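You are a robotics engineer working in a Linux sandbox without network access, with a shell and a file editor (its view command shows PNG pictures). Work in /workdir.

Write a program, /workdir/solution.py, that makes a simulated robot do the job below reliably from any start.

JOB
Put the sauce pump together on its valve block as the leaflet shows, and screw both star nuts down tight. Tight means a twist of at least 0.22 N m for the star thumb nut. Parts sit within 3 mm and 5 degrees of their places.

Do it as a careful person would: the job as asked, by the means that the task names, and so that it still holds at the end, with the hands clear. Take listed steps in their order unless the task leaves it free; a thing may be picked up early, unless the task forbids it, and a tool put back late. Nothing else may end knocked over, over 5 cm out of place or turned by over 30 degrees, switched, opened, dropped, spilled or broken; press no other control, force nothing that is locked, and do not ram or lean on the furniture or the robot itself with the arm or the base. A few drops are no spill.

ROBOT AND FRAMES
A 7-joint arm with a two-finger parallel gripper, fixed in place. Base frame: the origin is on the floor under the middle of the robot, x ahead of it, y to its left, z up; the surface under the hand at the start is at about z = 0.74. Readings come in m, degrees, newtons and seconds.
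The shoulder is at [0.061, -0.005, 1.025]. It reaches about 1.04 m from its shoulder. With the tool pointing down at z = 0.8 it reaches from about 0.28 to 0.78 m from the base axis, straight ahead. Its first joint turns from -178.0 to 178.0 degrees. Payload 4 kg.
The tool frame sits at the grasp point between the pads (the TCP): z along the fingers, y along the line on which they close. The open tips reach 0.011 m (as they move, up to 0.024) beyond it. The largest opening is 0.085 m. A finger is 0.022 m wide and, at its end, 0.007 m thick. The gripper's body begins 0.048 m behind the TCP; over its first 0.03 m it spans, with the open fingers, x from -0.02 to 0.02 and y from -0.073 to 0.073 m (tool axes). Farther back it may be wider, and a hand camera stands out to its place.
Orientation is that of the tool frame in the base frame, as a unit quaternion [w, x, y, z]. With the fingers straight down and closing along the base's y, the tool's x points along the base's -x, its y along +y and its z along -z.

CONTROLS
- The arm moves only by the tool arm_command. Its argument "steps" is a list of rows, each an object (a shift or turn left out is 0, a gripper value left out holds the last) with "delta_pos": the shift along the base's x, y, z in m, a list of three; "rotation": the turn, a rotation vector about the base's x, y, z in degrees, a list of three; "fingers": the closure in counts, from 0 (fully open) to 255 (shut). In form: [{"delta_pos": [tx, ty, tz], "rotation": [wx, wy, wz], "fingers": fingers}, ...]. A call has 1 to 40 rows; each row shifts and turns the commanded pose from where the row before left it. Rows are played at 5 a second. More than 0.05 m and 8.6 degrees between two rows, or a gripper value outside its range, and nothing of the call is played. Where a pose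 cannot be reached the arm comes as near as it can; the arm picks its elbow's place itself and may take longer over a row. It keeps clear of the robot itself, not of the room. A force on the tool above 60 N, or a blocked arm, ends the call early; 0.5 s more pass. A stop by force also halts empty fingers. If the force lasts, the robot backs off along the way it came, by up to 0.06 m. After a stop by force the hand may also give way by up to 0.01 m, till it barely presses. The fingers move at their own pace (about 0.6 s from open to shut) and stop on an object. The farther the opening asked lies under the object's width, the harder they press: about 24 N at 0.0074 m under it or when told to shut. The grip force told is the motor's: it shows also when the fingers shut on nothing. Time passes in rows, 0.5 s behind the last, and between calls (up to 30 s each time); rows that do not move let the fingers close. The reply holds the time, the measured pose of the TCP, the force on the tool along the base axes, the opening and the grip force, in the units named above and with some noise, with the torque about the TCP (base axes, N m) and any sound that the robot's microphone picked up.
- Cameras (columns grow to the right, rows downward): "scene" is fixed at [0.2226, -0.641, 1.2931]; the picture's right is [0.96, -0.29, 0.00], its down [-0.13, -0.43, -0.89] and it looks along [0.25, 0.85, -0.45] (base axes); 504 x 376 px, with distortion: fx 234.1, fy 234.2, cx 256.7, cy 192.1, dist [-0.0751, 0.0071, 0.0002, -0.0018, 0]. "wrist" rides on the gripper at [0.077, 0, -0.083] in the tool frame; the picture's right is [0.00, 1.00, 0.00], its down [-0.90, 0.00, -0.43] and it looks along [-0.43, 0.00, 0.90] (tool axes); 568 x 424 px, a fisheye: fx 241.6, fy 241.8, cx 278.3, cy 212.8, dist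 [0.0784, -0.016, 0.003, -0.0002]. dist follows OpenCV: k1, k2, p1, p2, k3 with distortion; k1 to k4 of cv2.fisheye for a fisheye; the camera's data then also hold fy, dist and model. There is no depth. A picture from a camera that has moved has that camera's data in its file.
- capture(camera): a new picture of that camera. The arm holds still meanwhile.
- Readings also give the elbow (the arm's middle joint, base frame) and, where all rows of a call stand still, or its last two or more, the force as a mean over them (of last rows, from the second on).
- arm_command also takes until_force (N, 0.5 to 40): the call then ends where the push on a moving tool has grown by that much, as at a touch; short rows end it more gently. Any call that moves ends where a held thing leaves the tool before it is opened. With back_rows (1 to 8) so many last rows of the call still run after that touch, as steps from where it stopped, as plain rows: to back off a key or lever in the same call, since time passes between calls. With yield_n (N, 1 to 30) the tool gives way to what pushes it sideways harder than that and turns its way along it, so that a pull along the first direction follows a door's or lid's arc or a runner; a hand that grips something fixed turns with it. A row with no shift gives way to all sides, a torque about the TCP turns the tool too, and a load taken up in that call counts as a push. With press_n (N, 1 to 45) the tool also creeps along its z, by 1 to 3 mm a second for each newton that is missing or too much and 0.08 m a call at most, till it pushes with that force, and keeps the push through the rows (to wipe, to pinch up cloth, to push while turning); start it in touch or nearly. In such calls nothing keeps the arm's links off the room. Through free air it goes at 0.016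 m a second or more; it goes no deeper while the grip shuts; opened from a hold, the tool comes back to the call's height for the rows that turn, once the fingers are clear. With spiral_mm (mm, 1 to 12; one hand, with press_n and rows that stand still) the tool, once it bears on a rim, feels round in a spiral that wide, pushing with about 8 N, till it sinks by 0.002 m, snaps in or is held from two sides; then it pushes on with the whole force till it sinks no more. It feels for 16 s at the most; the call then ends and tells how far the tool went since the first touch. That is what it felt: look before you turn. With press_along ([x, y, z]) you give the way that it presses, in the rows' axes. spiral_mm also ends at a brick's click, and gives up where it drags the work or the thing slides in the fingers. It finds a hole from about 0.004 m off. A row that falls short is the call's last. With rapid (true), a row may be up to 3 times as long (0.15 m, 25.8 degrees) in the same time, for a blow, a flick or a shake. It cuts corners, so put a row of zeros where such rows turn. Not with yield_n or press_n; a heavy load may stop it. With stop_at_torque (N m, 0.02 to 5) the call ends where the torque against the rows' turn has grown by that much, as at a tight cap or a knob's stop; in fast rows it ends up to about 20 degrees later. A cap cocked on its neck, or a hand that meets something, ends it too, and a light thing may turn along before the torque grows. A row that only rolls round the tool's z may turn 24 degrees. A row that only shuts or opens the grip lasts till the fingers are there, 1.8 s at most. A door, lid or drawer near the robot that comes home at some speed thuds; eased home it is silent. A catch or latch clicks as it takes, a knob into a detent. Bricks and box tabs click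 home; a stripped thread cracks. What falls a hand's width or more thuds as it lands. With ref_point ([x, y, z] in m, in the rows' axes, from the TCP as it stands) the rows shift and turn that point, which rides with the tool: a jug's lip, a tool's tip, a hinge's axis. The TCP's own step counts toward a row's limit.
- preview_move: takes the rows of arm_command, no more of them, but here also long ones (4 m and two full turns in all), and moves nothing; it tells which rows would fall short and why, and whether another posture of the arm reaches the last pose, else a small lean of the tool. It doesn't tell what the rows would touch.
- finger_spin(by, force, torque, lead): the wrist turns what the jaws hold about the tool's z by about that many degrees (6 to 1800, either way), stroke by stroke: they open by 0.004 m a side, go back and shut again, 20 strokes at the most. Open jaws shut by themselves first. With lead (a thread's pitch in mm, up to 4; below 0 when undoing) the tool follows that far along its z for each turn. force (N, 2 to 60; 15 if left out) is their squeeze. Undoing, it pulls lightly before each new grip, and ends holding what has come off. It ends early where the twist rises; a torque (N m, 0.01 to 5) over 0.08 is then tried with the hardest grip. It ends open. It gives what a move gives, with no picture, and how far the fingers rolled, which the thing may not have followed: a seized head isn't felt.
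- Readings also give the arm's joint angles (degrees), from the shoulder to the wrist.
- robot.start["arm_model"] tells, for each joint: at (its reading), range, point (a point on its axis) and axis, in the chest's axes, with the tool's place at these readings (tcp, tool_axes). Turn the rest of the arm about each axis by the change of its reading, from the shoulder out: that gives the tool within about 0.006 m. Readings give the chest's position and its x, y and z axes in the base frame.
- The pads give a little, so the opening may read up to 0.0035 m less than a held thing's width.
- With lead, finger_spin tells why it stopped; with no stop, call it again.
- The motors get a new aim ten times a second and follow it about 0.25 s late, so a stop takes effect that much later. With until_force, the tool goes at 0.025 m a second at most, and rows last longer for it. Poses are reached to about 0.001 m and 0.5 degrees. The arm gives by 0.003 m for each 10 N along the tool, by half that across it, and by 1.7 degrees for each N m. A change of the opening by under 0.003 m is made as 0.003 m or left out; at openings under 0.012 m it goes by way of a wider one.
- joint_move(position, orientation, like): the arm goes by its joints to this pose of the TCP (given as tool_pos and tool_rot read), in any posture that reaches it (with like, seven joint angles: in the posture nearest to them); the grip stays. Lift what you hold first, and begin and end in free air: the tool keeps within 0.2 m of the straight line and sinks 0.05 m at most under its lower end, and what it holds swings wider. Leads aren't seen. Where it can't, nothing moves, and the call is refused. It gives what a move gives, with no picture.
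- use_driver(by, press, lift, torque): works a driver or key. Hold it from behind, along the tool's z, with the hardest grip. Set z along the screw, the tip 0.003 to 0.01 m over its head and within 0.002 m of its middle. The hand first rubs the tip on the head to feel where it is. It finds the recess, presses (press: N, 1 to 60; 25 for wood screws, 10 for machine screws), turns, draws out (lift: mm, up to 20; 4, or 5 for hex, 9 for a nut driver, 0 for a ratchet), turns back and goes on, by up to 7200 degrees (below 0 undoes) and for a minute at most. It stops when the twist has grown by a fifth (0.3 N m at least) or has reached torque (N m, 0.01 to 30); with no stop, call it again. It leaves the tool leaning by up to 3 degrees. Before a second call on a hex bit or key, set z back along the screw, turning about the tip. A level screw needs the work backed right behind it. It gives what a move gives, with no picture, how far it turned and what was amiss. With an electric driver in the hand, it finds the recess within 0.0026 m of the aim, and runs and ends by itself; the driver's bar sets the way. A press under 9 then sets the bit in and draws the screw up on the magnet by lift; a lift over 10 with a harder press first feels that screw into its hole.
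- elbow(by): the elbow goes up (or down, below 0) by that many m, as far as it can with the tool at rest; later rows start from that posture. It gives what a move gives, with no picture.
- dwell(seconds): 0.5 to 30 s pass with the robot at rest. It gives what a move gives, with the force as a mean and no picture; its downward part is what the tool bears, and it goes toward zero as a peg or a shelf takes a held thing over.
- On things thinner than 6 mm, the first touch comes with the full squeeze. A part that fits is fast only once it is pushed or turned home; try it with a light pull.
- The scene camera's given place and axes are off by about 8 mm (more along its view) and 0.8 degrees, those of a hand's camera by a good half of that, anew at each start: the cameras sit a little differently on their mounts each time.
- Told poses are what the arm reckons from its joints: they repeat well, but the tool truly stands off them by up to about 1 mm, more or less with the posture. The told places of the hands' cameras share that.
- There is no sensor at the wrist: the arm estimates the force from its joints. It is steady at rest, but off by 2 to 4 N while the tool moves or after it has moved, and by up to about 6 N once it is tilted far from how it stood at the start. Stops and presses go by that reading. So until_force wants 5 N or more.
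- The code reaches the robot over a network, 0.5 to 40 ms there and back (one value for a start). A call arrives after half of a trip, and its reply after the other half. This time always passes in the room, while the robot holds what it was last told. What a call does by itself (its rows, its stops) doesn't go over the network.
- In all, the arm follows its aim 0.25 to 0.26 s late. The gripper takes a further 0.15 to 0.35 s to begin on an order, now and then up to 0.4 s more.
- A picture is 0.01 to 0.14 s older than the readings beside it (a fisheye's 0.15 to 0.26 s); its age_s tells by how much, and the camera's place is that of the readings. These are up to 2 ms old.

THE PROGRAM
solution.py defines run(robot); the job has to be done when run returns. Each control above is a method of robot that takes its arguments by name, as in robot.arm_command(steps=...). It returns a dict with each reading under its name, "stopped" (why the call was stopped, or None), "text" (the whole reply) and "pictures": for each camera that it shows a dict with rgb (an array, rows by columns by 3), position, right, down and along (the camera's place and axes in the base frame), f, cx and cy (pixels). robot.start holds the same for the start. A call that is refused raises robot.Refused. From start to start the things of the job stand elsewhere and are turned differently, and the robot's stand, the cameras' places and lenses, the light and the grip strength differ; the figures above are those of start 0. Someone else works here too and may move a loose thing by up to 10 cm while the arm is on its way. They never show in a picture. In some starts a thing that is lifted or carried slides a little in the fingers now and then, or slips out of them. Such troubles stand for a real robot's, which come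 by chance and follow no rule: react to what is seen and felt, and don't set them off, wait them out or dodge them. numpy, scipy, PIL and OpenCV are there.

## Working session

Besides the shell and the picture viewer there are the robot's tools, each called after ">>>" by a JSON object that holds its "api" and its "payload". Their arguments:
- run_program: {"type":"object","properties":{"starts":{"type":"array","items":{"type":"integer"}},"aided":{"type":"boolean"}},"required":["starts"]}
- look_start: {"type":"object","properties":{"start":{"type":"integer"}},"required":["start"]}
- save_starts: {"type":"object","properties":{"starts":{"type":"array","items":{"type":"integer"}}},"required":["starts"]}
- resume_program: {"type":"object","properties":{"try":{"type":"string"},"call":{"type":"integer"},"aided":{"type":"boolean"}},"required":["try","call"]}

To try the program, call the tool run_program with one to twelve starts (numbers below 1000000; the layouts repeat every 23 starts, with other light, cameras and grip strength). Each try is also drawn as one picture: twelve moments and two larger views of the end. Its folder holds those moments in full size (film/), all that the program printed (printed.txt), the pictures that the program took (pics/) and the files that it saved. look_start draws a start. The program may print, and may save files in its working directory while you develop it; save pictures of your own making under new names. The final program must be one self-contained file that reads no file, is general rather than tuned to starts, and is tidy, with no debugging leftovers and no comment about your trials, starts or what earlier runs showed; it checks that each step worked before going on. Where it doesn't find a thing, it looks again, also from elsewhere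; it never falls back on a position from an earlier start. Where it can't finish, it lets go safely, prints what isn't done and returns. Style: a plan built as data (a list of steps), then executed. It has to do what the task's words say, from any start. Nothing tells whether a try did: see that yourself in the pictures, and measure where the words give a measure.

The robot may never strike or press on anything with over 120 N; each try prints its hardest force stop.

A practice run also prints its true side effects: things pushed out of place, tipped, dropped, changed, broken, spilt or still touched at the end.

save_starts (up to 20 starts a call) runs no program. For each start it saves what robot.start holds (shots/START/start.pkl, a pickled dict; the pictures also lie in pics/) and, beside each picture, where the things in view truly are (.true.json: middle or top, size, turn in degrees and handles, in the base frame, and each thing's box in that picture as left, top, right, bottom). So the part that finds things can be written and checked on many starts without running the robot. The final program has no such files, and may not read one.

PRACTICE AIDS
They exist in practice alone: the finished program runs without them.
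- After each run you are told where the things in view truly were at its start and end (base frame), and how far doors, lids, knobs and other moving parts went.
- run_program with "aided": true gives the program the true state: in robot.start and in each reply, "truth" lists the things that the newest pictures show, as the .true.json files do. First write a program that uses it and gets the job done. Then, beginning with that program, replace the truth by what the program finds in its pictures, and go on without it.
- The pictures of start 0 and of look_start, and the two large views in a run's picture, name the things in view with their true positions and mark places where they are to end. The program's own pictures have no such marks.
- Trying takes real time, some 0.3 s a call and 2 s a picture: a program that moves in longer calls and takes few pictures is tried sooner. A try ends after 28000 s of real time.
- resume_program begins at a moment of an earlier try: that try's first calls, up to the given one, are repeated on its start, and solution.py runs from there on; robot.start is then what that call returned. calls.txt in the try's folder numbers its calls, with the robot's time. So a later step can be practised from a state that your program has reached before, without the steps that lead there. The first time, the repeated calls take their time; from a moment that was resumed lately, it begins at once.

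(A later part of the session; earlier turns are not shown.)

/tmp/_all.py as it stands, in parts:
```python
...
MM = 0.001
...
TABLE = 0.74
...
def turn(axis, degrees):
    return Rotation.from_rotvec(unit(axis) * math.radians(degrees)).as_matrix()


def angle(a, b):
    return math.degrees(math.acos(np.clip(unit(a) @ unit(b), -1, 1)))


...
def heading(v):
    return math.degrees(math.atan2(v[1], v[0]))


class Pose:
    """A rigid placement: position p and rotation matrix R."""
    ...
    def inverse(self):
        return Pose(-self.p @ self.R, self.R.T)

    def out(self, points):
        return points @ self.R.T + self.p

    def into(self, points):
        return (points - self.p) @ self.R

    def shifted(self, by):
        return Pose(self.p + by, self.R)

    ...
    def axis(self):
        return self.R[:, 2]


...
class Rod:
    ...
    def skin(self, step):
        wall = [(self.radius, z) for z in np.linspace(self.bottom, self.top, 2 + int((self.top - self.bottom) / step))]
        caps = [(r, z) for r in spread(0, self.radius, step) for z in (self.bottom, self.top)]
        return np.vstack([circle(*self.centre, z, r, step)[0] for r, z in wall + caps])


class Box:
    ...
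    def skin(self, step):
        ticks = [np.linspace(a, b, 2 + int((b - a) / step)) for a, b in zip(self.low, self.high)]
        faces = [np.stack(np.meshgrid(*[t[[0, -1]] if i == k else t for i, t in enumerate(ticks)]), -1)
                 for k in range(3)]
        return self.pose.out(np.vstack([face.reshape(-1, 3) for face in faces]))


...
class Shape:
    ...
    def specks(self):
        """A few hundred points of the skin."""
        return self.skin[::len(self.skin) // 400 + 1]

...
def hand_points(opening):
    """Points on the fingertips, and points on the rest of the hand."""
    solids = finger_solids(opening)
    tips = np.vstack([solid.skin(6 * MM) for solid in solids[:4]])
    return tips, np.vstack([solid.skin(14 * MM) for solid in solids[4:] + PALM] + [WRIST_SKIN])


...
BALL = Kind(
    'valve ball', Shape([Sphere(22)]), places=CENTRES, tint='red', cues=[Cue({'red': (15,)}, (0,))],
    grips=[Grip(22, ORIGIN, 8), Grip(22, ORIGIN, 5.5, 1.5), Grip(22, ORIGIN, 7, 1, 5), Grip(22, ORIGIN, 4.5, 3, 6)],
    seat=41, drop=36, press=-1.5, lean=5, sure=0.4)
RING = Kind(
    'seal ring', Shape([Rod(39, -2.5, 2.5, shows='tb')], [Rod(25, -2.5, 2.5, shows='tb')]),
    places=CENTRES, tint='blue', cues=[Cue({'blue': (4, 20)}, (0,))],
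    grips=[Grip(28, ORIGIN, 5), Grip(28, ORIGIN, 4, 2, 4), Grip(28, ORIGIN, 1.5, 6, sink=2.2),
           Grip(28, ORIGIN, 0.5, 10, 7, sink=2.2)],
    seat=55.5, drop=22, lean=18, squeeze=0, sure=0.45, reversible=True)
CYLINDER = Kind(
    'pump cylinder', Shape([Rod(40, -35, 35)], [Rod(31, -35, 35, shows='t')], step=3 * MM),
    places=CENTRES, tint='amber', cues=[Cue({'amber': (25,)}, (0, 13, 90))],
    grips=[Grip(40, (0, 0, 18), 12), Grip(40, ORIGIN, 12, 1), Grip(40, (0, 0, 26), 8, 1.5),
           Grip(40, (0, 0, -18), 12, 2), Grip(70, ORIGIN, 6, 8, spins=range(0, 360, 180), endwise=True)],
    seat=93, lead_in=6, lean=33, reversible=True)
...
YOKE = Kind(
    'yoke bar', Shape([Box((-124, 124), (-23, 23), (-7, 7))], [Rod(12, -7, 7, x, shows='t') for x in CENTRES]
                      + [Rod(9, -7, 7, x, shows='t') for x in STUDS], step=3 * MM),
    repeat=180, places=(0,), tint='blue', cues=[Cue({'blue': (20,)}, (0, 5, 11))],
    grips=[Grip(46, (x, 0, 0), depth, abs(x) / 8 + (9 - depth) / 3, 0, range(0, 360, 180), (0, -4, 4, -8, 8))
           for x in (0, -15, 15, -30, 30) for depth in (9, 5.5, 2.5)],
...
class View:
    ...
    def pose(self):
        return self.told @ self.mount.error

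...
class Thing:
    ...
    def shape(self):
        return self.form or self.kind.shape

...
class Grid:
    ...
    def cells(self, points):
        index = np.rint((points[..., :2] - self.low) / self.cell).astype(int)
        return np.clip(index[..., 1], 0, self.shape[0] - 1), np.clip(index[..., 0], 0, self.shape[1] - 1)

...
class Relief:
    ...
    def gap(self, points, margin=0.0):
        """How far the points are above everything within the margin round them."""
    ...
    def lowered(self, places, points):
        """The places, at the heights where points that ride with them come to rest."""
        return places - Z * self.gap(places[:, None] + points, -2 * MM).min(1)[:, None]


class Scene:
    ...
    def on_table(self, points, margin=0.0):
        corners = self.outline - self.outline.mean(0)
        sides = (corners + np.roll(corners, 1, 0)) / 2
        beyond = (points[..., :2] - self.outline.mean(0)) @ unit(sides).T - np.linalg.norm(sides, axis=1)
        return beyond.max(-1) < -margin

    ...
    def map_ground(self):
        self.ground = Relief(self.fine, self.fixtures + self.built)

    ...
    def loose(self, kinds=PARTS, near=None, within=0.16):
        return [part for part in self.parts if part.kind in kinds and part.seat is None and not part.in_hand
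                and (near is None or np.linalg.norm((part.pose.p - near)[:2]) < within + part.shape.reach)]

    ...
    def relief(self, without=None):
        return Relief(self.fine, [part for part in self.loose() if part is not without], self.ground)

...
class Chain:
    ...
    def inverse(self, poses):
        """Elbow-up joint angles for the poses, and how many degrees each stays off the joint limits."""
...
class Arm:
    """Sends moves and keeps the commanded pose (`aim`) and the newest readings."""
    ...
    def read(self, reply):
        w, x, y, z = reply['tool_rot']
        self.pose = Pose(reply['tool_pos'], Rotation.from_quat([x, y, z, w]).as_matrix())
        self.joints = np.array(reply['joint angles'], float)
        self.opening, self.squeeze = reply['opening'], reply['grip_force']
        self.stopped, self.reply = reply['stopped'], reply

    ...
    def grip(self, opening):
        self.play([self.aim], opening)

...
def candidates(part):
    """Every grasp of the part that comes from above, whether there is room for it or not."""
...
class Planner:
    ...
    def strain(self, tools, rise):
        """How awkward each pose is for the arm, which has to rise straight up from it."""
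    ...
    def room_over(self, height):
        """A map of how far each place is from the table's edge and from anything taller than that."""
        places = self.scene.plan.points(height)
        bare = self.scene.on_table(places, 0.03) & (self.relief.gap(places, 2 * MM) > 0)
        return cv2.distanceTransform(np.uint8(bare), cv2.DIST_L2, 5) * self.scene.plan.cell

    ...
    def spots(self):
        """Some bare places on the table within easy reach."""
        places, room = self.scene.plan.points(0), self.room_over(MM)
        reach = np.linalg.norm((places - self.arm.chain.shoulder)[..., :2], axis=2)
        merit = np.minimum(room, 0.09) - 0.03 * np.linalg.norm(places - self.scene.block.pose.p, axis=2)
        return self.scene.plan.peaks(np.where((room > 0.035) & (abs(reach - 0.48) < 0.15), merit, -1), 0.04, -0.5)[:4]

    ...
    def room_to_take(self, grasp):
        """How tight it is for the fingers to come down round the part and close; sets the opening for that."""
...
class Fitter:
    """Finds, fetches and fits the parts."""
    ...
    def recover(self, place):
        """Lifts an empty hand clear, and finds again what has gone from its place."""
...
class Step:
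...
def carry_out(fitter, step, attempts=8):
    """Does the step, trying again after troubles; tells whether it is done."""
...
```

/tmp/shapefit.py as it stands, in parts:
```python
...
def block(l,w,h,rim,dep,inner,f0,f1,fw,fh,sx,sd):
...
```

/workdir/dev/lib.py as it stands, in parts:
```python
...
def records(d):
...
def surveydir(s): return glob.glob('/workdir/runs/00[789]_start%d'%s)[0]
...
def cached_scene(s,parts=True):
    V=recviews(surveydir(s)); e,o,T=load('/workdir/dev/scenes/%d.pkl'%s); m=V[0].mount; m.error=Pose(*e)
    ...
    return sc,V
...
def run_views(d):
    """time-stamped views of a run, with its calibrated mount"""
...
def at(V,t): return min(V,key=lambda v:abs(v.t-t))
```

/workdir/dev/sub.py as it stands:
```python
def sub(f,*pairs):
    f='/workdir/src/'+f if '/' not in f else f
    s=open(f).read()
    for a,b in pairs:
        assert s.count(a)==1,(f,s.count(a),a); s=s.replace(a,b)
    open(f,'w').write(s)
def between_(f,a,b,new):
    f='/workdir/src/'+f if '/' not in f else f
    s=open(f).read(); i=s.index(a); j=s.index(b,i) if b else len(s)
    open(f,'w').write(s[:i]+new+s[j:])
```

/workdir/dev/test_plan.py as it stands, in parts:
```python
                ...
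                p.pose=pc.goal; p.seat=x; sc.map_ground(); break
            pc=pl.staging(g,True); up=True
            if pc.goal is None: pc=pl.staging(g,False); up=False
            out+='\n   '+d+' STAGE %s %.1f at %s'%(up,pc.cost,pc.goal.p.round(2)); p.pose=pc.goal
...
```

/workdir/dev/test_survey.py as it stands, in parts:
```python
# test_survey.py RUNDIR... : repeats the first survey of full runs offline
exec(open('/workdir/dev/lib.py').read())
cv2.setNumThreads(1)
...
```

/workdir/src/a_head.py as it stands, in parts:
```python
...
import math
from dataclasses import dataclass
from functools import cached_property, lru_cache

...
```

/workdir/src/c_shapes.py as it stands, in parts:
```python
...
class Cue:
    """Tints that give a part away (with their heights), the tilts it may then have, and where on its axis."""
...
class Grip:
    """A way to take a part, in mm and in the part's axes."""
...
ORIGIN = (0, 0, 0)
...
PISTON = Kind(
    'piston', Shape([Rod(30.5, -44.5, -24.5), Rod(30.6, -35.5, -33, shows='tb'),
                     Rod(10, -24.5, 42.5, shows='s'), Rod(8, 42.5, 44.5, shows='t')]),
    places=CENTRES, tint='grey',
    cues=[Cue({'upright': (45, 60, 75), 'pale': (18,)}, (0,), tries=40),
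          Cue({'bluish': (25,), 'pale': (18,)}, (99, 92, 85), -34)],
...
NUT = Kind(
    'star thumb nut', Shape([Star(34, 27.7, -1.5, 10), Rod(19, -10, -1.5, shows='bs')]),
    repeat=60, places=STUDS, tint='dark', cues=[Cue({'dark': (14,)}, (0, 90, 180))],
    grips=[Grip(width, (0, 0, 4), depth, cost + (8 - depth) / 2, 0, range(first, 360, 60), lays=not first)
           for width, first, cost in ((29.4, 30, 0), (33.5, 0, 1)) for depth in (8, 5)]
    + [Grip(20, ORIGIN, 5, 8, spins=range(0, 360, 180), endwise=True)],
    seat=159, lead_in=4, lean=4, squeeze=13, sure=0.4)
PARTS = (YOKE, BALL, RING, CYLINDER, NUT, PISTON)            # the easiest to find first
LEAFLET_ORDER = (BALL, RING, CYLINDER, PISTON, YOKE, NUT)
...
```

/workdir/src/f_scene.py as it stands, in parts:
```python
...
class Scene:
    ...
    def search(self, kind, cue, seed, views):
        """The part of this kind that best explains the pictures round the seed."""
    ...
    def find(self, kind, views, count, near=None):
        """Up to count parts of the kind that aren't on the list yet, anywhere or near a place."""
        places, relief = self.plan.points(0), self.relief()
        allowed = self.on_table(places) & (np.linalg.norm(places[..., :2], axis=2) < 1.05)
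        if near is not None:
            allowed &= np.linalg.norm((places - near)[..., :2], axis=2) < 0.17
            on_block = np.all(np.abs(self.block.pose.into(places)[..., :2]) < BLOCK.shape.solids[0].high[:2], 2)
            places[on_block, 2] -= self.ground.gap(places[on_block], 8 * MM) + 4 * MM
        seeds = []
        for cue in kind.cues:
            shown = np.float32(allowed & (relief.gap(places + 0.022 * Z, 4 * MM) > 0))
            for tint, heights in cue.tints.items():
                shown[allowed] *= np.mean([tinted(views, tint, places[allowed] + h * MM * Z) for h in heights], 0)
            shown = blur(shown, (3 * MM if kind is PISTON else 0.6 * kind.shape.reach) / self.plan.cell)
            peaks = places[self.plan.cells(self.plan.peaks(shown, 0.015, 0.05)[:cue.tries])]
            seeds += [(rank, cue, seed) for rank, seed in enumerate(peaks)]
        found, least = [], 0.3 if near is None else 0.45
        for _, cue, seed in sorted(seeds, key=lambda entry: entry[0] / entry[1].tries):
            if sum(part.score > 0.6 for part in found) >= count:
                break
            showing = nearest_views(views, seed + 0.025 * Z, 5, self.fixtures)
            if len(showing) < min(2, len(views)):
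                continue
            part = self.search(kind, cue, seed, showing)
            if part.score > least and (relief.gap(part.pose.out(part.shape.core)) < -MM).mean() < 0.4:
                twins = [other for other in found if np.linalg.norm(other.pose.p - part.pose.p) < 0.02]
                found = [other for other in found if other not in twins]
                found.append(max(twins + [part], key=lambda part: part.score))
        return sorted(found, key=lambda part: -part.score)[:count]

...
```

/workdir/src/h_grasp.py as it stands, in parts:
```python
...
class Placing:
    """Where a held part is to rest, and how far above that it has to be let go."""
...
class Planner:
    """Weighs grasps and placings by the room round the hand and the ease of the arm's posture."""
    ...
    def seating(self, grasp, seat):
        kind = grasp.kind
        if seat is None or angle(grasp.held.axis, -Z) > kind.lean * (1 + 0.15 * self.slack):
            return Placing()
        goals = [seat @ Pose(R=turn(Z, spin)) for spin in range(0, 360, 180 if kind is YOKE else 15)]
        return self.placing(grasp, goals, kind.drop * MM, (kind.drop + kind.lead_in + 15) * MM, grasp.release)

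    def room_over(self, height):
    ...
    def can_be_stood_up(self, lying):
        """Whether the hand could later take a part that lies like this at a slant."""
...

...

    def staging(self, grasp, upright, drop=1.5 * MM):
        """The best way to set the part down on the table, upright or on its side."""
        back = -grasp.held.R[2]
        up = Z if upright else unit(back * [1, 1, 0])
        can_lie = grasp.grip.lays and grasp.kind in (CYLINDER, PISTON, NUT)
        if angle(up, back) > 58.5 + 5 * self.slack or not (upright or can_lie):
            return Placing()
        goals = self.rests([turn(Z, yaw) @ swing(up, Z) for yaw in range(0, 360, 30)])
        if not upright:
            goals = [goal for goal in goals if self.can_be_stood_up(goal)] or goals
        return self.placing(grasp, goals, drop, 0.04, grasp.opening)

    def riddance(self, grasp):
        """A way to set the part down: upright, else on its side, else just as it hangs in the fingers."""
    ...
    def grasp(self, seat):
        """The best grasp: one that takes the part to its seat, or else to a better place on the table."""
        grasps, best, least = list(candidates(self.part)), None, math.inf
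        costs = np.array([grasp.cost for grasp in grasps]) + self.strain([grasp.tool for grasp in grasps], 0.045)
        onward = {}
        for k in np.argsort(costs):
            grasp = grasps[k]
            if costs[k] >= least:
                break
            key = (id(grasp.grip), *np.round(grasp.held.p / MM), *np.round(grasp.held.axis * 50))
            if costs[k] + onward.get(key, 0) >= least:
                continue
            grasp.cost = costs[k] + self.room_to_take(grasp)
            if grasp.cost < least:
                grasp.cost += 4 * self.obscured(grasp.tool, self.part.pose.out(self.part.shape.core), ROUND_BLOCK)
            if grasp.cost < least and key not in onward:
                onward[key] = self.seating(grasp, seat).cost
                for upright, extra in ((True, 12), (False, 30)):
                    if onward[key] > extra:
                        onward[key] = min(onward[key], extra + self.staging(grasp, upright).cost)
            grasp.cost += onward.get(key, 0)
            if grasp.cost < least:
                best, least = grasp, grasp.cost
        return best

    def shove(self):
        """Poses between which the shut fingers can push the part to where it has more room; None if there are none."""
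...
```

View /workdir/view/a.png

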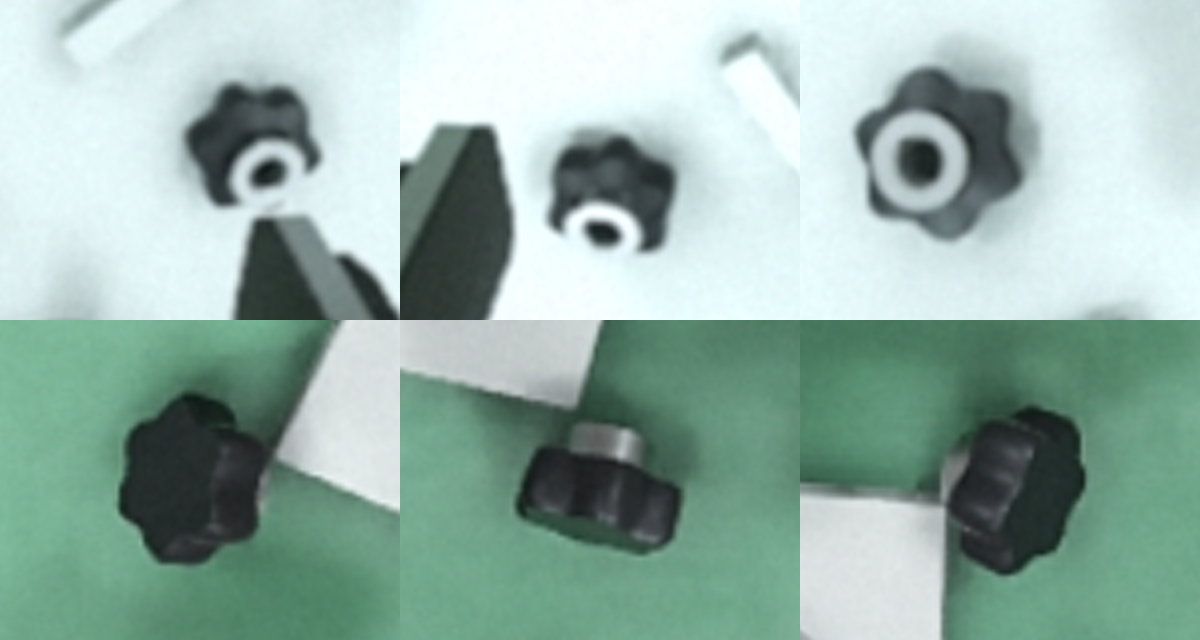

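```bash
cd /workdir && cp -r src /tmp/src_026 && python3 - <<'EOF'
exec(open('dev/sub.py').read())
sub('c_shapes.py',("cues=[Cue({'dark': (14,)}, (0, 90, 180))],","cues=[Cue({'dark': (14,)}, (0, 55, 90, 180))],"),
("""    + [Grip(20, ORIGIN, 5, 8, spins=range(0, 360, 180), endwise=True)],
""","""    + [Grip(33.5, (0, 0, 2), 4.5, 6, 6.5, range(0, 360, 60)), Grip(29.4, (0, 0, 2), 4.5, 7, 6.5, range(30, 360, 60)),
       Grip(20, ORIGIN, 5, 8, spins=range(0, 360, 180), endwise=True)],
"""))
sub('h_grasp.py',("""        if seat is None or angle(grasp.held.axis, -Z) > kind.lean * (1 + 0.15 * self.slack):
            return Placing()
""","""        if seat is None or angle(grasp.held.axis, -Z) > kind.lean * (1 + 0.15 * self.slack):
            return Placing()
        if kind is NUT and np.linalg.norm(grasp.held.p[:2]) > 3 * MM:      # it has to turn about the tool's axis
            return Placing()
"""))
EOF
cat > dev/test_rest.py <<'EOF'
# test_rest.py KIND TILT N : plans from random rest poses
exec(open('/workdir/dev/lib.py').read())
cv2.setNumThreads(1)
class R:
    def __init__(s,st): s.start=st
kind=[k for k in PARTS if sys.argv[1] in k.name][0]; tilt=float(sys.argv[2]); N=int(sys.argv[3]); rng=np.random.default_rng(int(sys.argv[4]) if len(sys.argv)>4 else 0)
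import collections; C=collections.Counter(); t0=time.time()
for s in rng.choice(np.arange(23,46),N//5):
    sc,V=cached_scene(s); arm=Arm(R(records(surveydir(s))[0][2]))
    for k in LEAFLET_ORDER[:LEAFLET_ORDER.index(kind)]:
        for p,x in zip([p for p in sc.parts if p.kind is k],k.places): p.pose=sc.seat(k,x); p.seat=x
    sc.map_ground(); p=[p for p in sc.parts if p.kind is kind][0]; home=p.pose.p.copy()
    for n in range(5):
        seat=sc.seat(kind,rng.choice(kind.places)); rel=sc.relief(without=p)
        while True:
            Rm=turn(Z,rng.uniform(0,360))@turn(Y,tilt); u=rng.uniform(0,1)
            q=u*home+(1-u)*seat.p+np.r_[rng.normal(0,0.07,2),0]; sk=kind.shape.skin@Rm.T
            q[2]=TABLE+0.2; g=rel.gap(q+sk); q[2]-=g.min()
            low=(q+sk)[:,2].min()-TABLE
            under=(q+sk)[:,2]-rel.gap(q+sk)-TABLE
            if sc.on_table(q,0.03) and (low<0.001 or (abs(low-0.008)<0.001 and (abs(under-0.008)<0.001).mean()>0.85)): break
        p.pose=Pose(q,Rm); chain=''; q0=q
        for it in range(6):
            pl=Planner(arm,sc,p); g=pl.grasp(seat)
            if not g:
                path=pl.shove()
                if not path: chain+=' STUCK'; break
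                chain+=' shove'; q=p.pose.p+(path[1].p-path[0].p)*0.8; p.pose=Pose(sc.ground.lowered(q[None],kind.shape.specks@p.pose.R.T)[0],p.pose.R); continue
            if pl.seating(g,seat).goal is not None: chain+=' seat'; break
            p.in_hand=True; pc=Planner(arm,sc,p).riddance(g); p.in_hand=False
            if pc.goal is None: chain+=' NOPLACE'; break
            p.pose=pc.goal; chain+=' g%d>%.0f'%(kind.grips.index(g.grip),angle(p.pose.axis,Z))
            if kind is PISTON and abs(p.pose.axis[2])<0.5:
                R_=turn(np.cross(Z,p.pose.axis),9)@p.pose.R; p.pose=Pose(sc.ground.lowered(p.pose.p[None],p.shape.specks@R_.T)[0],R_)
        C[chain]+=1
        if not chain.endswith('seat'): print(s,q0.round(3),'block',(sc.block.pose.into(q0)*1000).round(),'r %.2f'%np.hypot(*(q0-arm.chain.shoulder)[:2]),chain,flush=True)
print(kind.name,tilt,'%.0fs'%(time.time()-t0),dict(C.most_common()))
EOF
(python3 dev/test_rest.py nut 180 40 > /tmp/r1.txt 2>&1 &  python3 dev/test_rest.py nut 55 40 > /tmp/r2.txt 2>&1; wait); cat /tmp/r1.txt /tmp/r2.txt
```

```text
42 [ 0.37  -0.248  0.75 ] block [-466.  122.   10.] r 0.40  shove STUCK
42 [0.428 0.216 0.75 ] block [-3. 65. 10.] r 0.43  shove shove STUCK
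42 [0.419 0.084 0.75 ] block [-134.   74.   10.] r 0.37  shove shove STUCK
37 [0.542 0.373 0.75 ] block [ 10. -51.  10.] r 0.61  STUCK
29 [0.594 0.065 0.75 ] block [-56.  51.  10.] r 0.54  STUCK
29 [0.718 0.044 0.75 ] block [-77. -73.  10.] r 0.66  STUCK
29 [0.751 0.061 0.75 ] block [ -59. -106.   10.] r 0.69  STUCK
24 [0.65  0.334 0.75 ] block [ -94. -101.   10.] r 0.68  shove STUCK
24 [0.542 0.396 0.75 ] block [ 27. -69.  10.] r 0.62  shove shove shove shove shove shove
24 [0.54  0.378 0.75 ] block [ 15. -55.  10.] r 0.61  STUCK
star thumb nut 180.0 96s {' g5>90 g0>0 seat': 27, ' STUCK': 5, ' g4>90 g2>0 seat': 2, ' shove STUCK': 2, ' shove shove STUCK': 2, ' shove shove g5>90 g0>0 seat': 1, ' shove shove shove shove shove shove': 1}
37 [0.542 0.373 0.753] block [ 10. -51.  14.] r 0.61  STUCK
34 [ 0.795 -0.363  0.753] block [-483. -200.   14.] r 0.82  STUCK
34 [ 0.79  -0.116  0.753] block [-236. -195.   14.] r 0.74  STUCK
23 [0.698 0.186 0.753] block [ 65. -54.  13.] r 0.66  STUCK
star thumb nut 55.0 69s {' g2>0 seat': 15, ' g2>90 g2>0 seat': 7, ' seat': 6, ' STUCK': 4, ' shove shove g2>0 seat': 2, ' g3>0 seat': 2, ' g4>90 g2>0 seat': 1, ' shove g2>90 g2>0 seat': 1, ' g4>0 seat': 1, ' shove shove seat': 1}
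```

```bash
cd /workdir && python3 - <<'EOF'
exec(open('dev/sub.py').read())
sub('h_grasp.py',("""                onward[key] = self.seating(grasp, seat).cost
""","""                onward[key] = min(self.seating(grasp, seat).cost, 100)      # at worst, it is moved just as it lies
"""))
EOF
(python3 dev/test_rest.py nut 180 40 > /tmp/r1.txt 2>&1 &  python3 dev/test_rest.py nut 55 40 > /tmp/r2.txt 2>&1; wait); cat /tmp/r1.txt /tmp/r2.txt
(python3 dev/test_rest.py nut 90 40 > /tmp/r1.txt 2>&1 &  python3 dev/test_rest.py nut 0 60 > /tmp/r2.txt 2>&1; wait); cat /tmp/r1.txt /tmp/r2.txt
```

```text
42 [ 0.37  -0.248  0.75 ] block [-466.  122.   10.] r 0.40  g1>180 g1>180 g1>180 g1>180 g1>180 g1>180
37 [0.542 0.373 0.75 ] block [ 10. -51.  10.] r 0.61  STUCK
29 [0.594 0.065 0.75 ] block [-56.  51.  10.] r 0.54  STUCK
24 [0.54  0.378 0.75 ] block [ 15. -55.  10.] r 0.61  STUCK
star thumb nut 180.0 113s {' g5>90 g0>0 seat': 27, ' STUCK': 3, ' g4>90 g2>0 seat': 2, ' g4>164 g3>90 g2>0 seat': 2, ' g1>180 g1>180 g1>180 g1>180 g1>180 g1>180': 1, ' g5>156 g5>90 g0>0 seat': 1, ' g5>156 g4>90 g2>0 seat': 1, ' g4>172 g5>90 g0>0 seat': 1, ' g1>180 g5>90 g0>0 seat': 1, ' g1>180 g4>90 g2>0 seat': 1}
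37 [0.542 0.373 0.753] block [ 10. -51.  14.] r 0.61  STUCK
34 [ 0.795 -0.363  0.753] block [-483. -200.   14.] r 0.82  STUCK
34 [ 0.79  -0.116  0.753] block [-236. -195.   14.] r 0.74  STUCK
23 [0.698 0.186 0.753] block [ 65. -54.  13.] r 0.66  STUCK
star thumb nut 55.0 68s {' g2>0 seat': 15, ' g2>90 g2>0 seat': 7, ' seat': 6, ' STUCK': 4, ' shove shove g2>0 seat': 2, ' g3>0 seat': 2, ' g4>90 g2>0 seat': 1, ' shove g2>90 g2>0 seat': 1, ' g4>0 seat': 1, ' shove shove seat': 1}
37 [0.542 0.373 0.755] block [ 10. -51.  15.] r 0.61  STUCK
23 [0.698 0.186 0.755] block [ 65. -54.  15.] r 0.66  STUCK
star thumb nut 90.0 127s {' g2>90 g2>0 seat': 14, ' g2>0 seat': 11, ' g4>90 g2>0 seat': 4, ' g6>90 g0>0 seat': 3, ' g3>0 seat': 2, ' STUCK': 2, ' g6>90 g3>0 seat': 2, ' g6>90 g1>0 seat': 1, ' g6>90 g2>90 g2>0 seat': 1}
34 [0.645 0.053 0.75 ] block [-68. -50.  10.] r 0.59  STUCK
star thumb nut 0.0 12s {' seat': 39, ' g0>0 seat': 8, ' g2>0 seat': 5, ' g3>0 seat': 3, ' g1>0 seat': 3, ' g4>0 seat': 1, ' STUCK': 1}
```

```bash
cd /workdir && cat > /tmp/t.py <<'EOF'
exec(open('/workdir/dev/lib.py').read())
class R:
    def __init__(s,st): s.start=st
kind=NUT
def setup(s):
    sc,V=cached_scene(s); arm=Arm(R(records(surveydir(s))[0][2]))
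    for k in LEAFLET_ORDER[:LEAFLET_ORDER.index(kind)]:
        for p,x in zip([p for p in sc.parts if p.kind is k],k.places): p.pose=sc.seat(k,x); p.seat=x
    sc.map_ground(); return sc,arm,[p for p in sc.parts if p.kind is kind][0]
sc,arm,p=setup(29); B=sc.block.pose
G0=list(NUT.grips)
for extra in ([],[Grip(31,(0,0,2),4.5,10,6.5,range(15,360,30)),Grip(31,(0,0,2),4.5,10,0,range(15,360,30))]):
  NUT.grips=G0+extra
  for tilt in (0,180):
    for y in (46,50,54,-46,-50,-54):
        row=''
        for yaw in range(0,30,5):
            p.pose=B@Pose([0.02,y*MM,0.01],turn(Z,yaw)@turn(Y,tilt)); pl=Planner(arm,sc,p); g=pl.grasp(None)
            row+=' g%d/%2.0f'%(NUT.grips.index(g.grip),angle(g.tool.axis,-Z)) if g else ' shove' if pl.shove() else ' -----'
        print(len(extra),tilt,y,row)
NUT.grips=G0
sc,arm,p=setup(42); pl=Planner(arm,sc,p); print(pl.spots, [pl.room_over(MM)[sc.plan.cells(q)] for q in pl.spots],arm.chain.shoulder)
EOF
python3 /tmp/t.py
```

```text
0 0 46  g1/40 ----- ----- ----- ----- -----
0 0 50  g1/40 g1/40 shove shove g3/40 g3/40
0 0 54  g1/40 g1/40 g4/16 g2/24 g3/40 g2/40
0 0 -46  ----- ----- ----- ----- ----- -----
0 0 -50  ----- ----- ----- ----- ----- -----
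0 0 -54  ----- ----- ----- ----- ----- -----
0 180 46  ----- ----- ----- ----- ----- -----
0 180 50  shove shove shove shove shove shove
0 180 54  g5/40 g5/40 shove shove shove g4/40
0 180 -46  ----- ----- ----- ----- ----- -----
0 180 -50  ----- ----- ----- ----- ----- -----
0 180 -54  ----- ----- ----- ----- ----- -----
2 0 46  g1/40 ----- ----- g8/40 ----- -----
2 0 50  g1/40 g1/40 g8/40 g8/40 g3/40 g3/40
2 0 54  g1/40 g1/40 g4/16 g2/24 g3/40 g2/40
2 0 -46  ----- ----- ----- ----- ----- -----
2 0 -50  ----- ----- ----- ----- ----- -----
2 0 -54  ----- ----- ----- ----- ----- -----
2 180 46  ----- ----- ----- ----- ----- -----
2 180 50  shove shove shove shove shove shove
2 180 54  g5/40 g5/40 g7/40 g7/40 g7/40 g4/40
2 180 -46  ----- ----- ----- ----- ----- -----
2 180 -50  ----- ----- ----- ----- ----- -----
2 180 -54  ----- ----- ----- ----- ----- -----
[[ 0.352  0.356  0.74 ]
 [ 0.36   0.148  0.74 ]
 [ 0.664 -0.164  0.74 ]
 [ 0.6    0.22   0.74 ]] [np.float32(0.0911504), np.float32(0.084725596), np.float32(0.09193799), np.float32(0.076000005)] [ 0.06   -0.0001  1.0248]
```

```bash
cd /workdir && cat > /tmp/t2.py <<'EOF'
exec(open('/tmp/t.py').read().split('sc,arm,p=setup(29)')[0])
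for s in (29,37,23):
  sc,arm,p=setup(s); B=sc.block.pose
  far=-np.sign(B.into(arm.chain.shoulder)[1])
  p.pose=B@Pose([0.02,far*54*MM,0.01],turn(Z,0)); pl=Planner(arm,sc,p)
  print(s,'leaflet',B.into(sc.fixtures[3].pose.p).round(3))
  for g in candidates(p):
    if NUT.grips.index(g.grip)==1 and abs(g.tool.R[:,1]@B.R[:,0])>0.99 and far*g.tool.axis@B.R[:,1]<-0.1 and angle(g.tool.axis,-Z)<42:
        tips,body=(g.tool.out(x) for x in hand_points(0.044)); gb=pl.relief.gap(body,4*MM)
        print(' slant %.0f cam %.0f'%(angle(g.tool.axis,-Z),far*g.tool.R[:,0]@B.R[:,1]),'strain %.1f'%pl.strain([g.tool],0.045)[0],'tips %.1f body %.1f'%(pl.relief.gap(tips,2*MM).min()*1000,gb.min()*1000),(hand_points(0.044)[1][gb.argmin()]*1000).round(),arm.chain.inverse([g.tool])[0][0].round())
print(arm.chain.limits.tolist())
EOF
python3 /tmp/t2.py
```

```text
29 leaflet [ 0.021 -0.269  0.   ]
 slant 40 cam 1 strain inf tips 4.3 body -45.4 [ 100.  -15. -118.] [  9.  91.   0.   0.  -8. 128. -12.]
 slant 32 cam 1 strain inf tips 5.3 body -8.4 [ 100.  -15. -105.] [ 10.  89.   0.   0.  -6. 122. -12.]
 slant 24 cam 1 strain inf tips 6.4 body 20.0 [100. -15. -78.] [ 10.  88.   0.   0.  -5. 116. -11.]
 slant 16 cam 1 strain inf tips 7.7 body -16.4 [-57. -18. -81.] [ 11.  87.   0.   0.  -3. 109. -12.]
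 slant 8 cam 1 strain 1.6 tips 9.1 body -23.3 [-42. -18. -81.] [ 12.  71.   0.  35.  -2.  82. -11.]
 slant 8 cam -1 strain 3.9 tips 9.1 body -28.5 [ 62. -15. -78.] [ 12.  71.   0.  35.  -2.  82. 169.]
 slant 16 cam -1 strain inf tips 7.7 body -17.9 [ 62.   0. -78.] [ 11.  87.   0.   0.  -3. 109. 168.]
 slant 24 cam -1 strain inf tips 6.4 body -9.2 [ 75.   0. -78.] [ 10.  88.   0.   0.  -5. 116. 169.]
 slant 32 cam -1 strain inf tips 5.3 body 7.1 [100.   0. -78.] [ 10.  89.   0.   0.  -6. 122. 168.]
 slant 40 cam -1 strain inf tips 4.3 body 0.5 [ -42.    0. -335.] [  9.  91.   0.   0.  -8. 128. 168.]
37 leaflet [ 0.038 -0.303  0.   ]
 slant 40 cam 1 strain inf tips 4.3 body 19.1 [ 100.  -15. -118.] [ 40.  91.   0.   0.   4. 128.   6.]
 slant 32 cam 1 strain inf tips 5.3 body 36.7 [ 14. -40. -17.] [ 40.  89.   0.   0.   3. 122.   6.]
 slant 24 cam 1 strain inf tips 6.4 body 40.8 [ 14. -40. -17.] [ 40.  88.   0.   0.   2. 116.   6.]
 slant 16 cam 1 strain 1.2 tips 7.7 body -16.4 [-57.  -6. -81.] [39. 72.  0. 35.  2. 90.  5.]
 slant 8 cam 1 strain 0.8 tips 9.1 body -23.3 [-42.  -6. -81.] [39. 63.  0. 53.  1. 72.  6.]
 slant 8 cam -1 strain inf tips 9.1 body -28.5 [ 62. -15. -78.] [  39.   63.    0.   53.    1.   72. -174.]
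 slant 16 cam -1 strain inf tips 7.7 body -17.9 [ 62.  15. -78.] [  39.   72.    0.   35.    2.   90. -175.]
 slant 24 cam -1 strain inf tips 6.4 body -9.2 [ 75. -15. -78.] [  40.   88.    0.    0.    2.  116. -174.]
 slant 32 cam -1 strain inf tips 5.3 body 7.1 [100.  15. -78.] [  40.   89.    0.    0.    3.  122. -174.]
 slant 40 cam -1 strain inf tips 4.3 body 32.0 [-20.  24. -21.] [  40.   91.    0.    0.    4.  128. -174.]
23 leaflet [-0.079 -0.321  0.   ]
 slant 40 cam 1 strain inf tips 4.3 body 23.8 [100. -15. -78.] [  9.  91.   0.   0.  -8. 128. -12.]
 slant 32 cam 1 strain inf tips 5.3 body 36.8 [ 14. -40. -17.] [ 10.  89.   0.   0.  -6. 122. -12.]
 slant 24 cam 1 strain inf tips 6.4 body 40.9 [ 14. -40. -17.] [ 10.  88.   0.   0.  -5. 116. -11.]
 slant 16 cam 1 strain inf tips 7.7 body -16.4 [-57. -18. -81.] [ 11.  87.   0.   0.  -3. 109. -12.]
 slant 8 cam 1 strain 1.4 tips 9.1 body -23.3 [-42. -18. -81.] [ 12.  70.   0.  36.  -2.  82. -11.]
 slant 8 cam -1 strain 6.2 tips 9.1 body -28.5 [ 62. -15. -78.] [ 12.  70.   0.  36.  -2.  82. 169.]
 slant 16 cam -1 strain inf tips 7.7 body -17.9 [ 62.  15. -78.] [ 11.  87.   0.   0.  -3. 109. 168.]
 slant 24 cam -1 strain inf tips 6.4 body -9.2 [ 75.  15. -78.] [ 10.  88.   0.   0.  -5. 116. 169.]
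 slant 32 cam -1 strain inf tips 5.3 body 7.1 [100.  15. -78.] [ 10.  89.   0.   0.  -6. 122. 168.]
 slant 40 cam -1 strain inf tips 4.3 body 32.0 [-20.  24. -21.] [  9.  91.   0.   0.  -8. 128. 168.]
[[-175.0, 175.0], [-126.0, 126.0], [-175.0, 175.0], [2.0, 145.0], [-175.0, 175.0], [-117.0, 117.0], [-175.0, 175.0]]
```

```bash
cd /workdir && python3 - <<'EOF'
exec(open('dev/sub.py').read())
sub('h_grasp.py',("""                for upright, extra in ((True, 12), (False, 30)):
                    if onward[key] > extra:
                        onward[key] = min(onward[key], extra + self.staging(grasp, upright).cost)
""","""                for upright, drop, extra in ((True, 1.5 * MM, 12), (False, 4 * MM, 30)):
                    if onward[key] > extra:
                        onward[key] = min(onward[key], extra + self.staging(grasp, upright, drop).cost)
"""),("def staging(self, grasp, upright, drop=1.5 * MM):","def staging(self, grasp, upright, drop):"))
EOF
sed -i 's/pc=pl.staging(g,True)/pc=pl.staging(g,True,.0015)/; s/pc=pl.staging(g,False)/pc=pl.staging(g,False,.004)/' dev/test_plan.py
(python3 dev/test_rest.py nut 180 60 > /tmp/r1.txt 2>&1 &  python3 dev/test_rest.py cyl 90 60 > /tmp/r2.txt 2>&1; wait); cat /tmp/r1.txt /tmp/r2.txt
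(python3 dev/test_rest.py piston 99 50 > /tmp/r1.txt 2>&1 &  python3 dev/test_rest.py ring 0 100 > /tmp/r2.txt 2>&1; wait); cat /tmp/r1.txt /tmp/r2.txt
```

```text
42 [ 0.453 -0.232  0.75 ] block [-451.   39.   10.] r 0.46  g3>180 g1>180 g1>180 g1>180 g1>180 g1>180
34 [0.645 0.053 0.75 ] block [-68. -50.  10.] r 0.59  STUCK
30 [ 0.172 -0.547  0.75 ] block [-47. -51.  10.] r 0.56  STUCK
24 [0.54  0.378 0.75 ] block [ 15. -55.  10.] r 0.61  STUCK
star thumb nut 180.0 258s {' g4>90 g2>0 seat': 44, ' g5>90 g0>0 seat': 9, ' STUCK': 3, ' g4>164 g3>90 g2>0 seat': 2, ' g3>180 g1>180 g1>180 g1>180 g1>180 g1>180': 1, ' g5>164 g4>90 g2>0 seat': 1}
pump cylinder 90.0 156s {' g0>0 seat': 23, ' g1>0 seat': 11, ' g0>90 g0>0 seat': 6, ' g3>0 seat': 6, ' g4>90 g0>0 seat': 5, ' g2>90 g0>0 seat': 3, ' g3>90 g0>0 seat': 3, ' g2>0 seat': 1, ' g1>90 g2>0 seat': 1, ' g1>90 g0>0 seat': 1}
Still running in the background as job /tmp/bash_jobs.1000/f9691f932334 (pid 7756).
```

```bash
cd /workdir && cat > /tmp/t3.py <<'EOF'
exec(open('/tmp/t.py').read().split('sc,arm,p=setup(29)')[0])
sc,arm,p=setup(42); p.pose=Pose([0.453,-0.232,0.75],turn(Y,180)); seat=sc.seat(NUT,108)
for it in range(3):
    pl=Planner(arm,sc,p); g=pl.grasp(seat); print(p.pose.p,heading(p.pose.R[:,0]),NUT.grips.index(g.grip),g.cost,pl.spots.round(3).tolist())
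    rows=[]
    for c in candidates(p):
        if NUT.grips.index(c.grip) in(4,5) and angle(c.tool.axis,-Z)>31:
            rows.append((pl.strain([c.tool],0.045)[0],pl.room_to_take(c),angle(c.tool.axis,-Z),c))
    ok=[r for r in rows if r[0]+r[1]<99]
    print(len(rows),sum(r[0]<99 for r in rows),sum(r[1]<99 for r in rows),len(ok),[(round(r[2]),round(pl.staging(r[3],False,.004).cost,1)) for r in ok[:12]])
    p.in_hand=True; p.pose=Planner(arm,sc,p).riddance(g).goal; p.in_hand=False
EOF
python3 /tmp/t3.py; cat /tmp/r1.txt /tmp/r2.txt
```

```text
[ 0.453 -0.232  0.75 ] 180.0 1 101.86400576906222 [[0.352, 0.356, 0.74], [0.36, 0.148, 0.74], [0.664, -0.164, 0.74], [0.6, 0.22, 0.74]]
192 139 35 31 [(40, inf), (32, inf), (32, inf), (40, inf), (48, inf), (40, inf), (32, inf), (32, inf), (40, inf), (48, inf), (56, inf), (40, inf)]
[ 0.664 -0.164  0.75 ] -150.00000000000003 1 101.62619318531638 [[0.352, 0.356, 0.74], [0.36, 0.148, 0.74], [0.664, -0.164, 0.74], [0.6, 0.22, 0.74]]
192 86 54 26 [(40, inf), (32, inf), (40, inf), (32, inf), (40, inf), (32, inf), (40, inf), (48, inf), (56, inf), (40, inf), (40, inf), (32, inf)]
[ 0.664 -0.164  0.75 ] -150.00000000000003 1 101.62619318531638 [[0.352, 0.356, 0.74], [0.36, 0.148, 0.74], [0.664, -0.164, 0.74], [0.6, 0.22, 0.74]]
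192 86 54 26 [(40, inf), (32, inf), (40, inf), (32, inf), (40, inf), (32, inf), (40, inf), (48, inf), (56, inf), (40, inf), (40, inf), (32, inf)]
29 [0.704 0.107 0.751] block [-14. -59.  12.] r 0.65  STUCK
23 [0.586 0.03  0.751] block [-90.  59.  11.] r 0.53  shove STUCK
37 [0.357 0.387 0.743] block [151.  69.   3.] r 0.49  STUCK
23 [0.72  0.207 0.743] block [ 86. -76.   3.] r 0.69  STUCK
27 [0.538 0.118 0.743] block [-1. 56.  3.] r 0.49  STUCK
45 [0.6   0.585 0.751] block [314.  -5.  10.] r 0.80  shove shove shove STUCK
44 [0.655 0.001 0.743] block [ 31. -61.   2.] r 0.60  STUCK
44 [ 0.663 -0.089  0.743] block [-59. -68.   2.] r 0.61  STUCK
seal ring 0.0 31s {' seat': 93, ' STUCK': 5, ' shove seat': 1, ' shove shove shove STUCK': 1}
```

```bash
cd /workdir && python3 - <<'EOF'
exec(open('dev/sub.py').read())
sub('h_grasp.py',("""        if not upright:
            goals = [goal for goal in goals if self.can_be_stood_up(goal)] or goals
        return self.placing(grasp, goals, drop, 0.04, grasp.opening)
""","""        handy = [goal for goal in goals if upright or self.can_be_stood_up(goal)]
        placing = self.placing(grasp, handy, drop, 0.04, grasp.opening)
        if not (placing.goal or upright):
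            placing = self.placing(grasp, goals, drop, 0.04, grasp.opening)
            placing.cost += 30
        return placing
"""))
sub('/workdir/dev/test_rest.py',("""                path=pl.shove()
""","""                keep=sc.parts; sc.parts=[o for o in keep if o is p or o not in sc.loose(near=p.pose.p,within=0.07)]; free=Planner(arm,sc,p).grasp(seat); sc.parts=keep
                if free: chain+=' neighbour seat'; break
                path=pl.shove()
"""))
EOF
kill -- -$(cat /tmp/bash_jobs.1000/f9691f932334/pid) 2>/dev/null; cat /tmp/r1.txt; python3 /tmp/t3.py | cut -c1-200;  python3 dev/test_rest.py ring 0 100
```

```text
29 [0.704 0.107 0.751] block [-14. -59.  12.] r 0.65  STUCK
23 [0.586 0.03  0.751] block [-90.  59.  11.] r 0.53  shove STUCK
[ 0.453 -0.232  0.75 ] 180.0 5 71.46919318393837 [[0.352, 0.356, 0.74], [0.36, 0.148, 0.74], [0.664, -0.164, 0.74], [0.6, 0.22, 0.74]]
192 139 35 31 [(40, np.float64(30.1)), (32, np.float64(30.1)), (32, inf), (40, inf), (48, np.float64(30.8)), (40, np.float64(30.1)), (32, np.float64(30.1)), (32, inf), (40, inf), (48, np.float64(30.8)
[ 0.664  -0.164   0.7564] 150.0 5 37.923506381319434 [[0.352, 0.356, 0.74], [0.36, 0.148, 0.74], [0.664, -0.164, 0.74], [0.6, 0.22, 0.74]]
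112 41 11 11 [(32, np.float64(0.1)), (40, np.float64(1.7)), (32, np.float64(0.1)), (40, np.float64(0.1)), (48, np.float64(5.0)), (56, np.float64(30.1)), (48, np.float64(32.3)), (40, np.float64(30.8)),
[0.352  0.356  0.7564] -120.00000000000004 0 16.33592966930468 [[0.352, 0.356, 0.74], [0.36, 0.148, 0.74], [0.664, -0.164, 0.74], [0.6, 0.22, 0.74]]
112 110 12 12 [(48, np.float64(2.3)), (40, np.float64(0.8)), (32, np.float64(0.7)), (40, np.float64(0.8)), (32, np.float64(0.8)), (32, np.float64(0.1)), (32, np.float64(0.3)), (40, np.float64(0.2)), (
45 [0.6   0.585 0.751] block [314.  -5.  10.] r 0.80  shove shove shove STUCK
seal ring 0.0 31s {' seat': 93, ' neighbour seat': 6, ' shove shove shove STUCK': 1}
```

```bash
cd /workdir && python3 - <<'EOF'
exec(open('dev/sub.py').read())
sub('f_scene.py',("""            part = self.search(kind, cue, seed, showing)
""","""            part = self.search(kind, cue, seed, showing)
            if near is not None and kind is not BALL and cue is kind.cues[-1] and 0.15 < part.score < 0.6:
                propped = replace(cue, tilts=range(20, 90 if kind.reversible else 180, 20))
                leaning = self.search(kind, propped, seed, showing)
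                part = leaning if leaning.score > 0.6 else part
"""))
sub('a_head.py',("from dataclasses import dataclass\n","from dataclasses import dataclass, replace\n"))
EOF
cat > dev/test_lean.py <<'EOF'
exec(open('/workdir/dev/lib.py').read())
cv2.setNumThreads(1)
def setup(d,t):
    V=run_views(d); k=V.index(at(V,t)); s=int(d.split('start')[1]); sc,_=cached_scene(23+s%23,False); sc.block.pose=V[0].block; sc.map_ground()
    return sc,V[k-2:k+1]
for tilts in ((0,55,90,180),(0,90,180)):
    NUT.cues[0].tilts=tilts
    for t in (538.2,613.3,631.9):
        sc,W=setup('runs/026_start82',t); t0=time.time(); F=sc.find(NUT,W,1,np.array([0.29,0.39,0.75]))
        print(tilts,t,[(f.pose.p.round(3),round(angle(f.pose.axis,Z)),round(f.score,2)) for f in F],'%.0fs'%(time.time()-t0))
NUT.cues[0].tilts=(0,55,90,180)
for d,t,near in (('runs/026_start82',613.3,(0.3,0.39)),('runs/026_start79',499.7,(0.57,-0.24))):
  sc,W=setup(d,t); sc.parts=[Thing(k,sc.seat(k,x),seat=x) for k in LEAFLET_ORDER[:5] for x in k.places]; sc.map_ground()
  for kind in (RING,CYLINDER,PISTON,YOKE):
    t0=time.time(); F=sc.find(kind,W,1,np.array([*near,0.75])); print(kind.name,[(f.pose.p.round(3),round(angle(f.pose.axis,Z)),round(f.score,2)) for f in F],'%.0fs'%(time.time()-t0))
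EOF
python3 dev/test_lean.py
```

```text
(0, 55, 90, 180) 538.2 [(array([0.303, 0.394, 0.754]), 55, np.float64(0.62))] 1s
(0, 55, 90, 180) 613.3 [(array([0.303, 0.394, 0.754]), 55, np.float64(0.59))] 5s
(0, 55, 90, 180) 631.9 [(array([0.303, 0.394, 0.754]), 55, np.float64(0.6))] 1s
(0, 90, 180) 538.2 [(array([0.303, 0.394, 0.754]), 55, np.float64(0.62))] 2s
(0, 90, 180) 613.3 [] 4s
(0, 90, 180) 631.9 [(array([0.303, 0.394, 0.754]), 55, np.float64(0.6))] 2s
seal ring [] 1s
pump cylinder [] 0s
piston [] 1s
yoke bar [] 0s
seal ring [] 1s
pump cylinder [] 0s
piston [] 2s
yoke bar [] 0s
```

```bash
cd /workdir && cat > dev/t_drop.py <<'EOF'
def test(f):
    sc=f.scene
    sc.parts=[Thing(k,sc.seat(k,x),0.7,seat=x) for k in LEAFLET_ORDER[:5] for x in k.places]+[Thing(NUT,sc.seat(NUT,-108).shifted(-0.0025*Z),0.7,seat=-108)]; sc.map_ground()
    f.arm.grip(0.05); f.recover(None)
    print(carry_out(f,Step('nut',Fitter.fit_part,(NUT,108))))
EOF
awk '/456\.[0-9]|454\.[0-9]|457\./' runs/026_start79/calls.txt | cut -c1-100; awk '/521\.[0-9]|518\.[0-9]/' runs/026_start82/calls.txt | cut -c1-100; python3 dev/mkres.py runs/026_start79 dev/t_drop.py
```

```text
290 454.0 s arm_command
291 454.1 s capture
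292 456.5 s arm_command
293 457.6 s arm_command
329 518.5 s arm_command
330 518.5 s capture
331 521.2 s arm_command
```

>>> {"api": "resume_program", "payload": {"try": "026_start79", "call": 292, "aided": true}}

```text
start 79: the program ran to its end; ended at 622 s after 68 calls; force stops 0; side effects: none; picture: runs/027_start79/film.png
truly, at the start (base frame, m): valve ball middle [0.581, 0.502, 0.751], turned -12.0 degrees; seal ring middle [0.677, 0.409, 0.76], turned 91.0 degrees; pump cylinder middle [0.457, 0.436, 0.775], turned -56.0 degrees; piston middle [0.787, -0.104, 0.784], turned -66.0 degrees; valve ball middle [0.503, 0.037, 0.751], turned -16.0 degrees; seal ring middle [0.678, 0.334, 0.76], turned 91.0 degrees; pump cylinder middle [0.751, 0.105, 0.775], turned -31.0 degrees; piston middle [0.423, -0.035, 0.784], turned -88.0 degrees; valve ball middle [0.491, 0.369, 0.751], turned -140.0 degrees; seal ring middle [0.68, 0.259, 0.76], turned 91.0 degrees; pump cylinder middle [0.571, 0.007, 0.775], turned 28.0 degrees; piston middle [0.505, -0.109, 0.792], turned 35.0 degrees; yoke bar middle [0.6, -0.171, 0.764], turned -78.0 degrees; star thumb nut middle [0.769, -0.162, 0.75], turned -5.0 degrees; star thumb nut middle [0.425, -0.174, 0.75], turned 26.0 degrees
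truly, at the end (base frame, m): pump cylinder middle [0.646, 0.013, 0.833], turned -101.0 degrees; piston middle [0.645, 0.128, 0.842], turned -52.0 degrees; pump cylinder middle [0.645, 0.129, 0.833], turned -15.0 degrees; piston middle [0.644, 0.071, 0.842], turned -74.0 degrees; pump cylinder middle [0.644, 0.071, 0.833], turned 44.0 degrees; piston middle [0.646, 0.013, 0.842], turned 51.0 degrees; yoke bar middle [0.645, 0.07, 0.875], turned -90.0 degrees; star thumb nut middle [0.645, 0.178, 0.897], turned 60.0 degrees; star thumb nut middle [0.645, -0.038, 0.897], turned 44.0 degrees; seal drain board middle [0.69, 0.334, 0.749], turned -89.0 degrees; leaflet middle [0.938, 0.026, 0.873], turned -90.0 degrees
ies on the row's line, as far along as the tool got [-0.1, 0.8, 2.2]
 495.4    stop lag 0.6 stopped in row 2: the force on the tool changed by as much as was asked; the commanded pose now lies on the row's line, as far along as the tool got [1.0, 0.2, 1.7]
 495.4    down -0.2 0.3 1.8/-0.3 0.0 0.1 |
 513.5 round [522.   70.  754.7] nut 0.58 tilt 90 lacking 0
 513.5 grasp star thumb nut [521.   69.5 755. ] tilt 90 cost 17.1 slant 32 grip 2 open 52
 524.6    watch star thumb nut True 0.71 (0.58) -0.0 0.0 -0.3/-0.4 0.7 0.2 | TRUE 0.0 -0.6 0.3 tilt 90 (90)
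 524.6 grasp star thumb nut [521.   69.6 754.7] tilt 90 cost 17.1 slant 32 grip 2 open 52
 529.4    watch star thumb nut True 0.72 (0.58) 0.3 -0.1 0.4/0.0 0.6 -0.4 | TRUE -0.2 -0.5 -0.1 tilt 90 (90)
 536.8    closed 33.6 35.5 off 0.2 0.0 -0.5/-0.1 0.2 -0.1 |
 536.8    taken 0.47 0.0 0.1 -0.6/0.0 0.3 -0.6 | TRUE 0.3 0.4 0.0 tilt 90 (90)
 538.7    hold 0.56 -0.1 0.0 -0.1/-0.0 -0.1 0.0 | 0.56 -0.4 0.0 0.2/-0.1 -0.3 0.0 | A TRUE -0.3 0.5 0.1 tilt 90 (90)
 538.7 aside star thumb nut [ 522. -426.  750.] tilt 0 drop 1.1
 545.0    hold 0.74 -0.2 0.1 0.3/0.0 0.1 0.2 | 0.75 -0.6 0.1 0.9/0.0 1.3 0.3 | A TRUE -0.4 0.5 0.1 tilt 0 (0)
 547.9    stop lag 0.7 stopped in row 5: the force on the tool changed by as much as was asked; the commanded pose now lies on the row's line, as far along as the tool got [2.6, -1.2, 1.0]
 547.9    down 1.0 0.0 0.2/-0.0 0.2 0.0 |
 550.4 grasp star thumb nut [ 522. -426.  750.] tilt 0 cost 0.2 slant 0 grip 0 open 47
 553.4    watch star thumb nut True 0.73 (0.58) 0.1 1.0 0.0/-0.0 0.0 -0.1 | TRUE 0.9 -0.0 -0.0 tilt 0 (0)
 553.4 grasp star thumb nut [ 522.1 -425.   750. ] tilt 0 cost 0.0 slant 0 grip 0 open 47
 555.1    watch star thumb nut True 0.70 (0.58) 0.1 -0.0 0.0/-0.0 0.0 -0.0 | TRUE 0.8 0.0 -0.0 tilt 0 (0)
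 559.5    closed 29.2 34.8 off 0.3 0.7 -0.8/-0.2 -0.1 -0.1 |
 559.5    taken 0.68 -0.5 0.2 -0.9/-0.0 0.2 0.2 | TRUE 0.3 0.5 0.1 tilt 1 (0)
 561.3    hold 0.79 0.0 0.0 -0.0/-0.1 -0.0 0.0 | 0.79 0.0 0.0 -0.1/-0.0 -0.1 0.0 | A TRUE 0.1 -0.3 0.1 tilt 1 (0)
 561.3 seat star thumb nut cost 0.0 drop 0.0
 566.6    hold 0.75 -0.0 0.0 -0.7/0.1 0.2 0.0 | 0.75 -0.2 0.0 -0.4/0.1 0.4 0.0 | A TRUE 0.5 0.4 -0.8 tilt 0 (0)
 566.6    block -0.4 -0.0 0.7/0.0 0.0 -0.1 | 0.78 464
 570.7    left 1.0 -0.2 -0.4/0.1 -0.1 -0.1 | [3.8, 1.5, 2.9] [-0.01, 0.03, -0.05]
 620.3    spin 720.0 None [ 0.7  0.2 -0.8] -68.2 open 44
 621.7    sighting 0.74 271 0.0 0.3 0.5/-0.1 -0.0 0.3 | TRUE 0.8 -0.3 0.5 tilt 0 (0)
True
```

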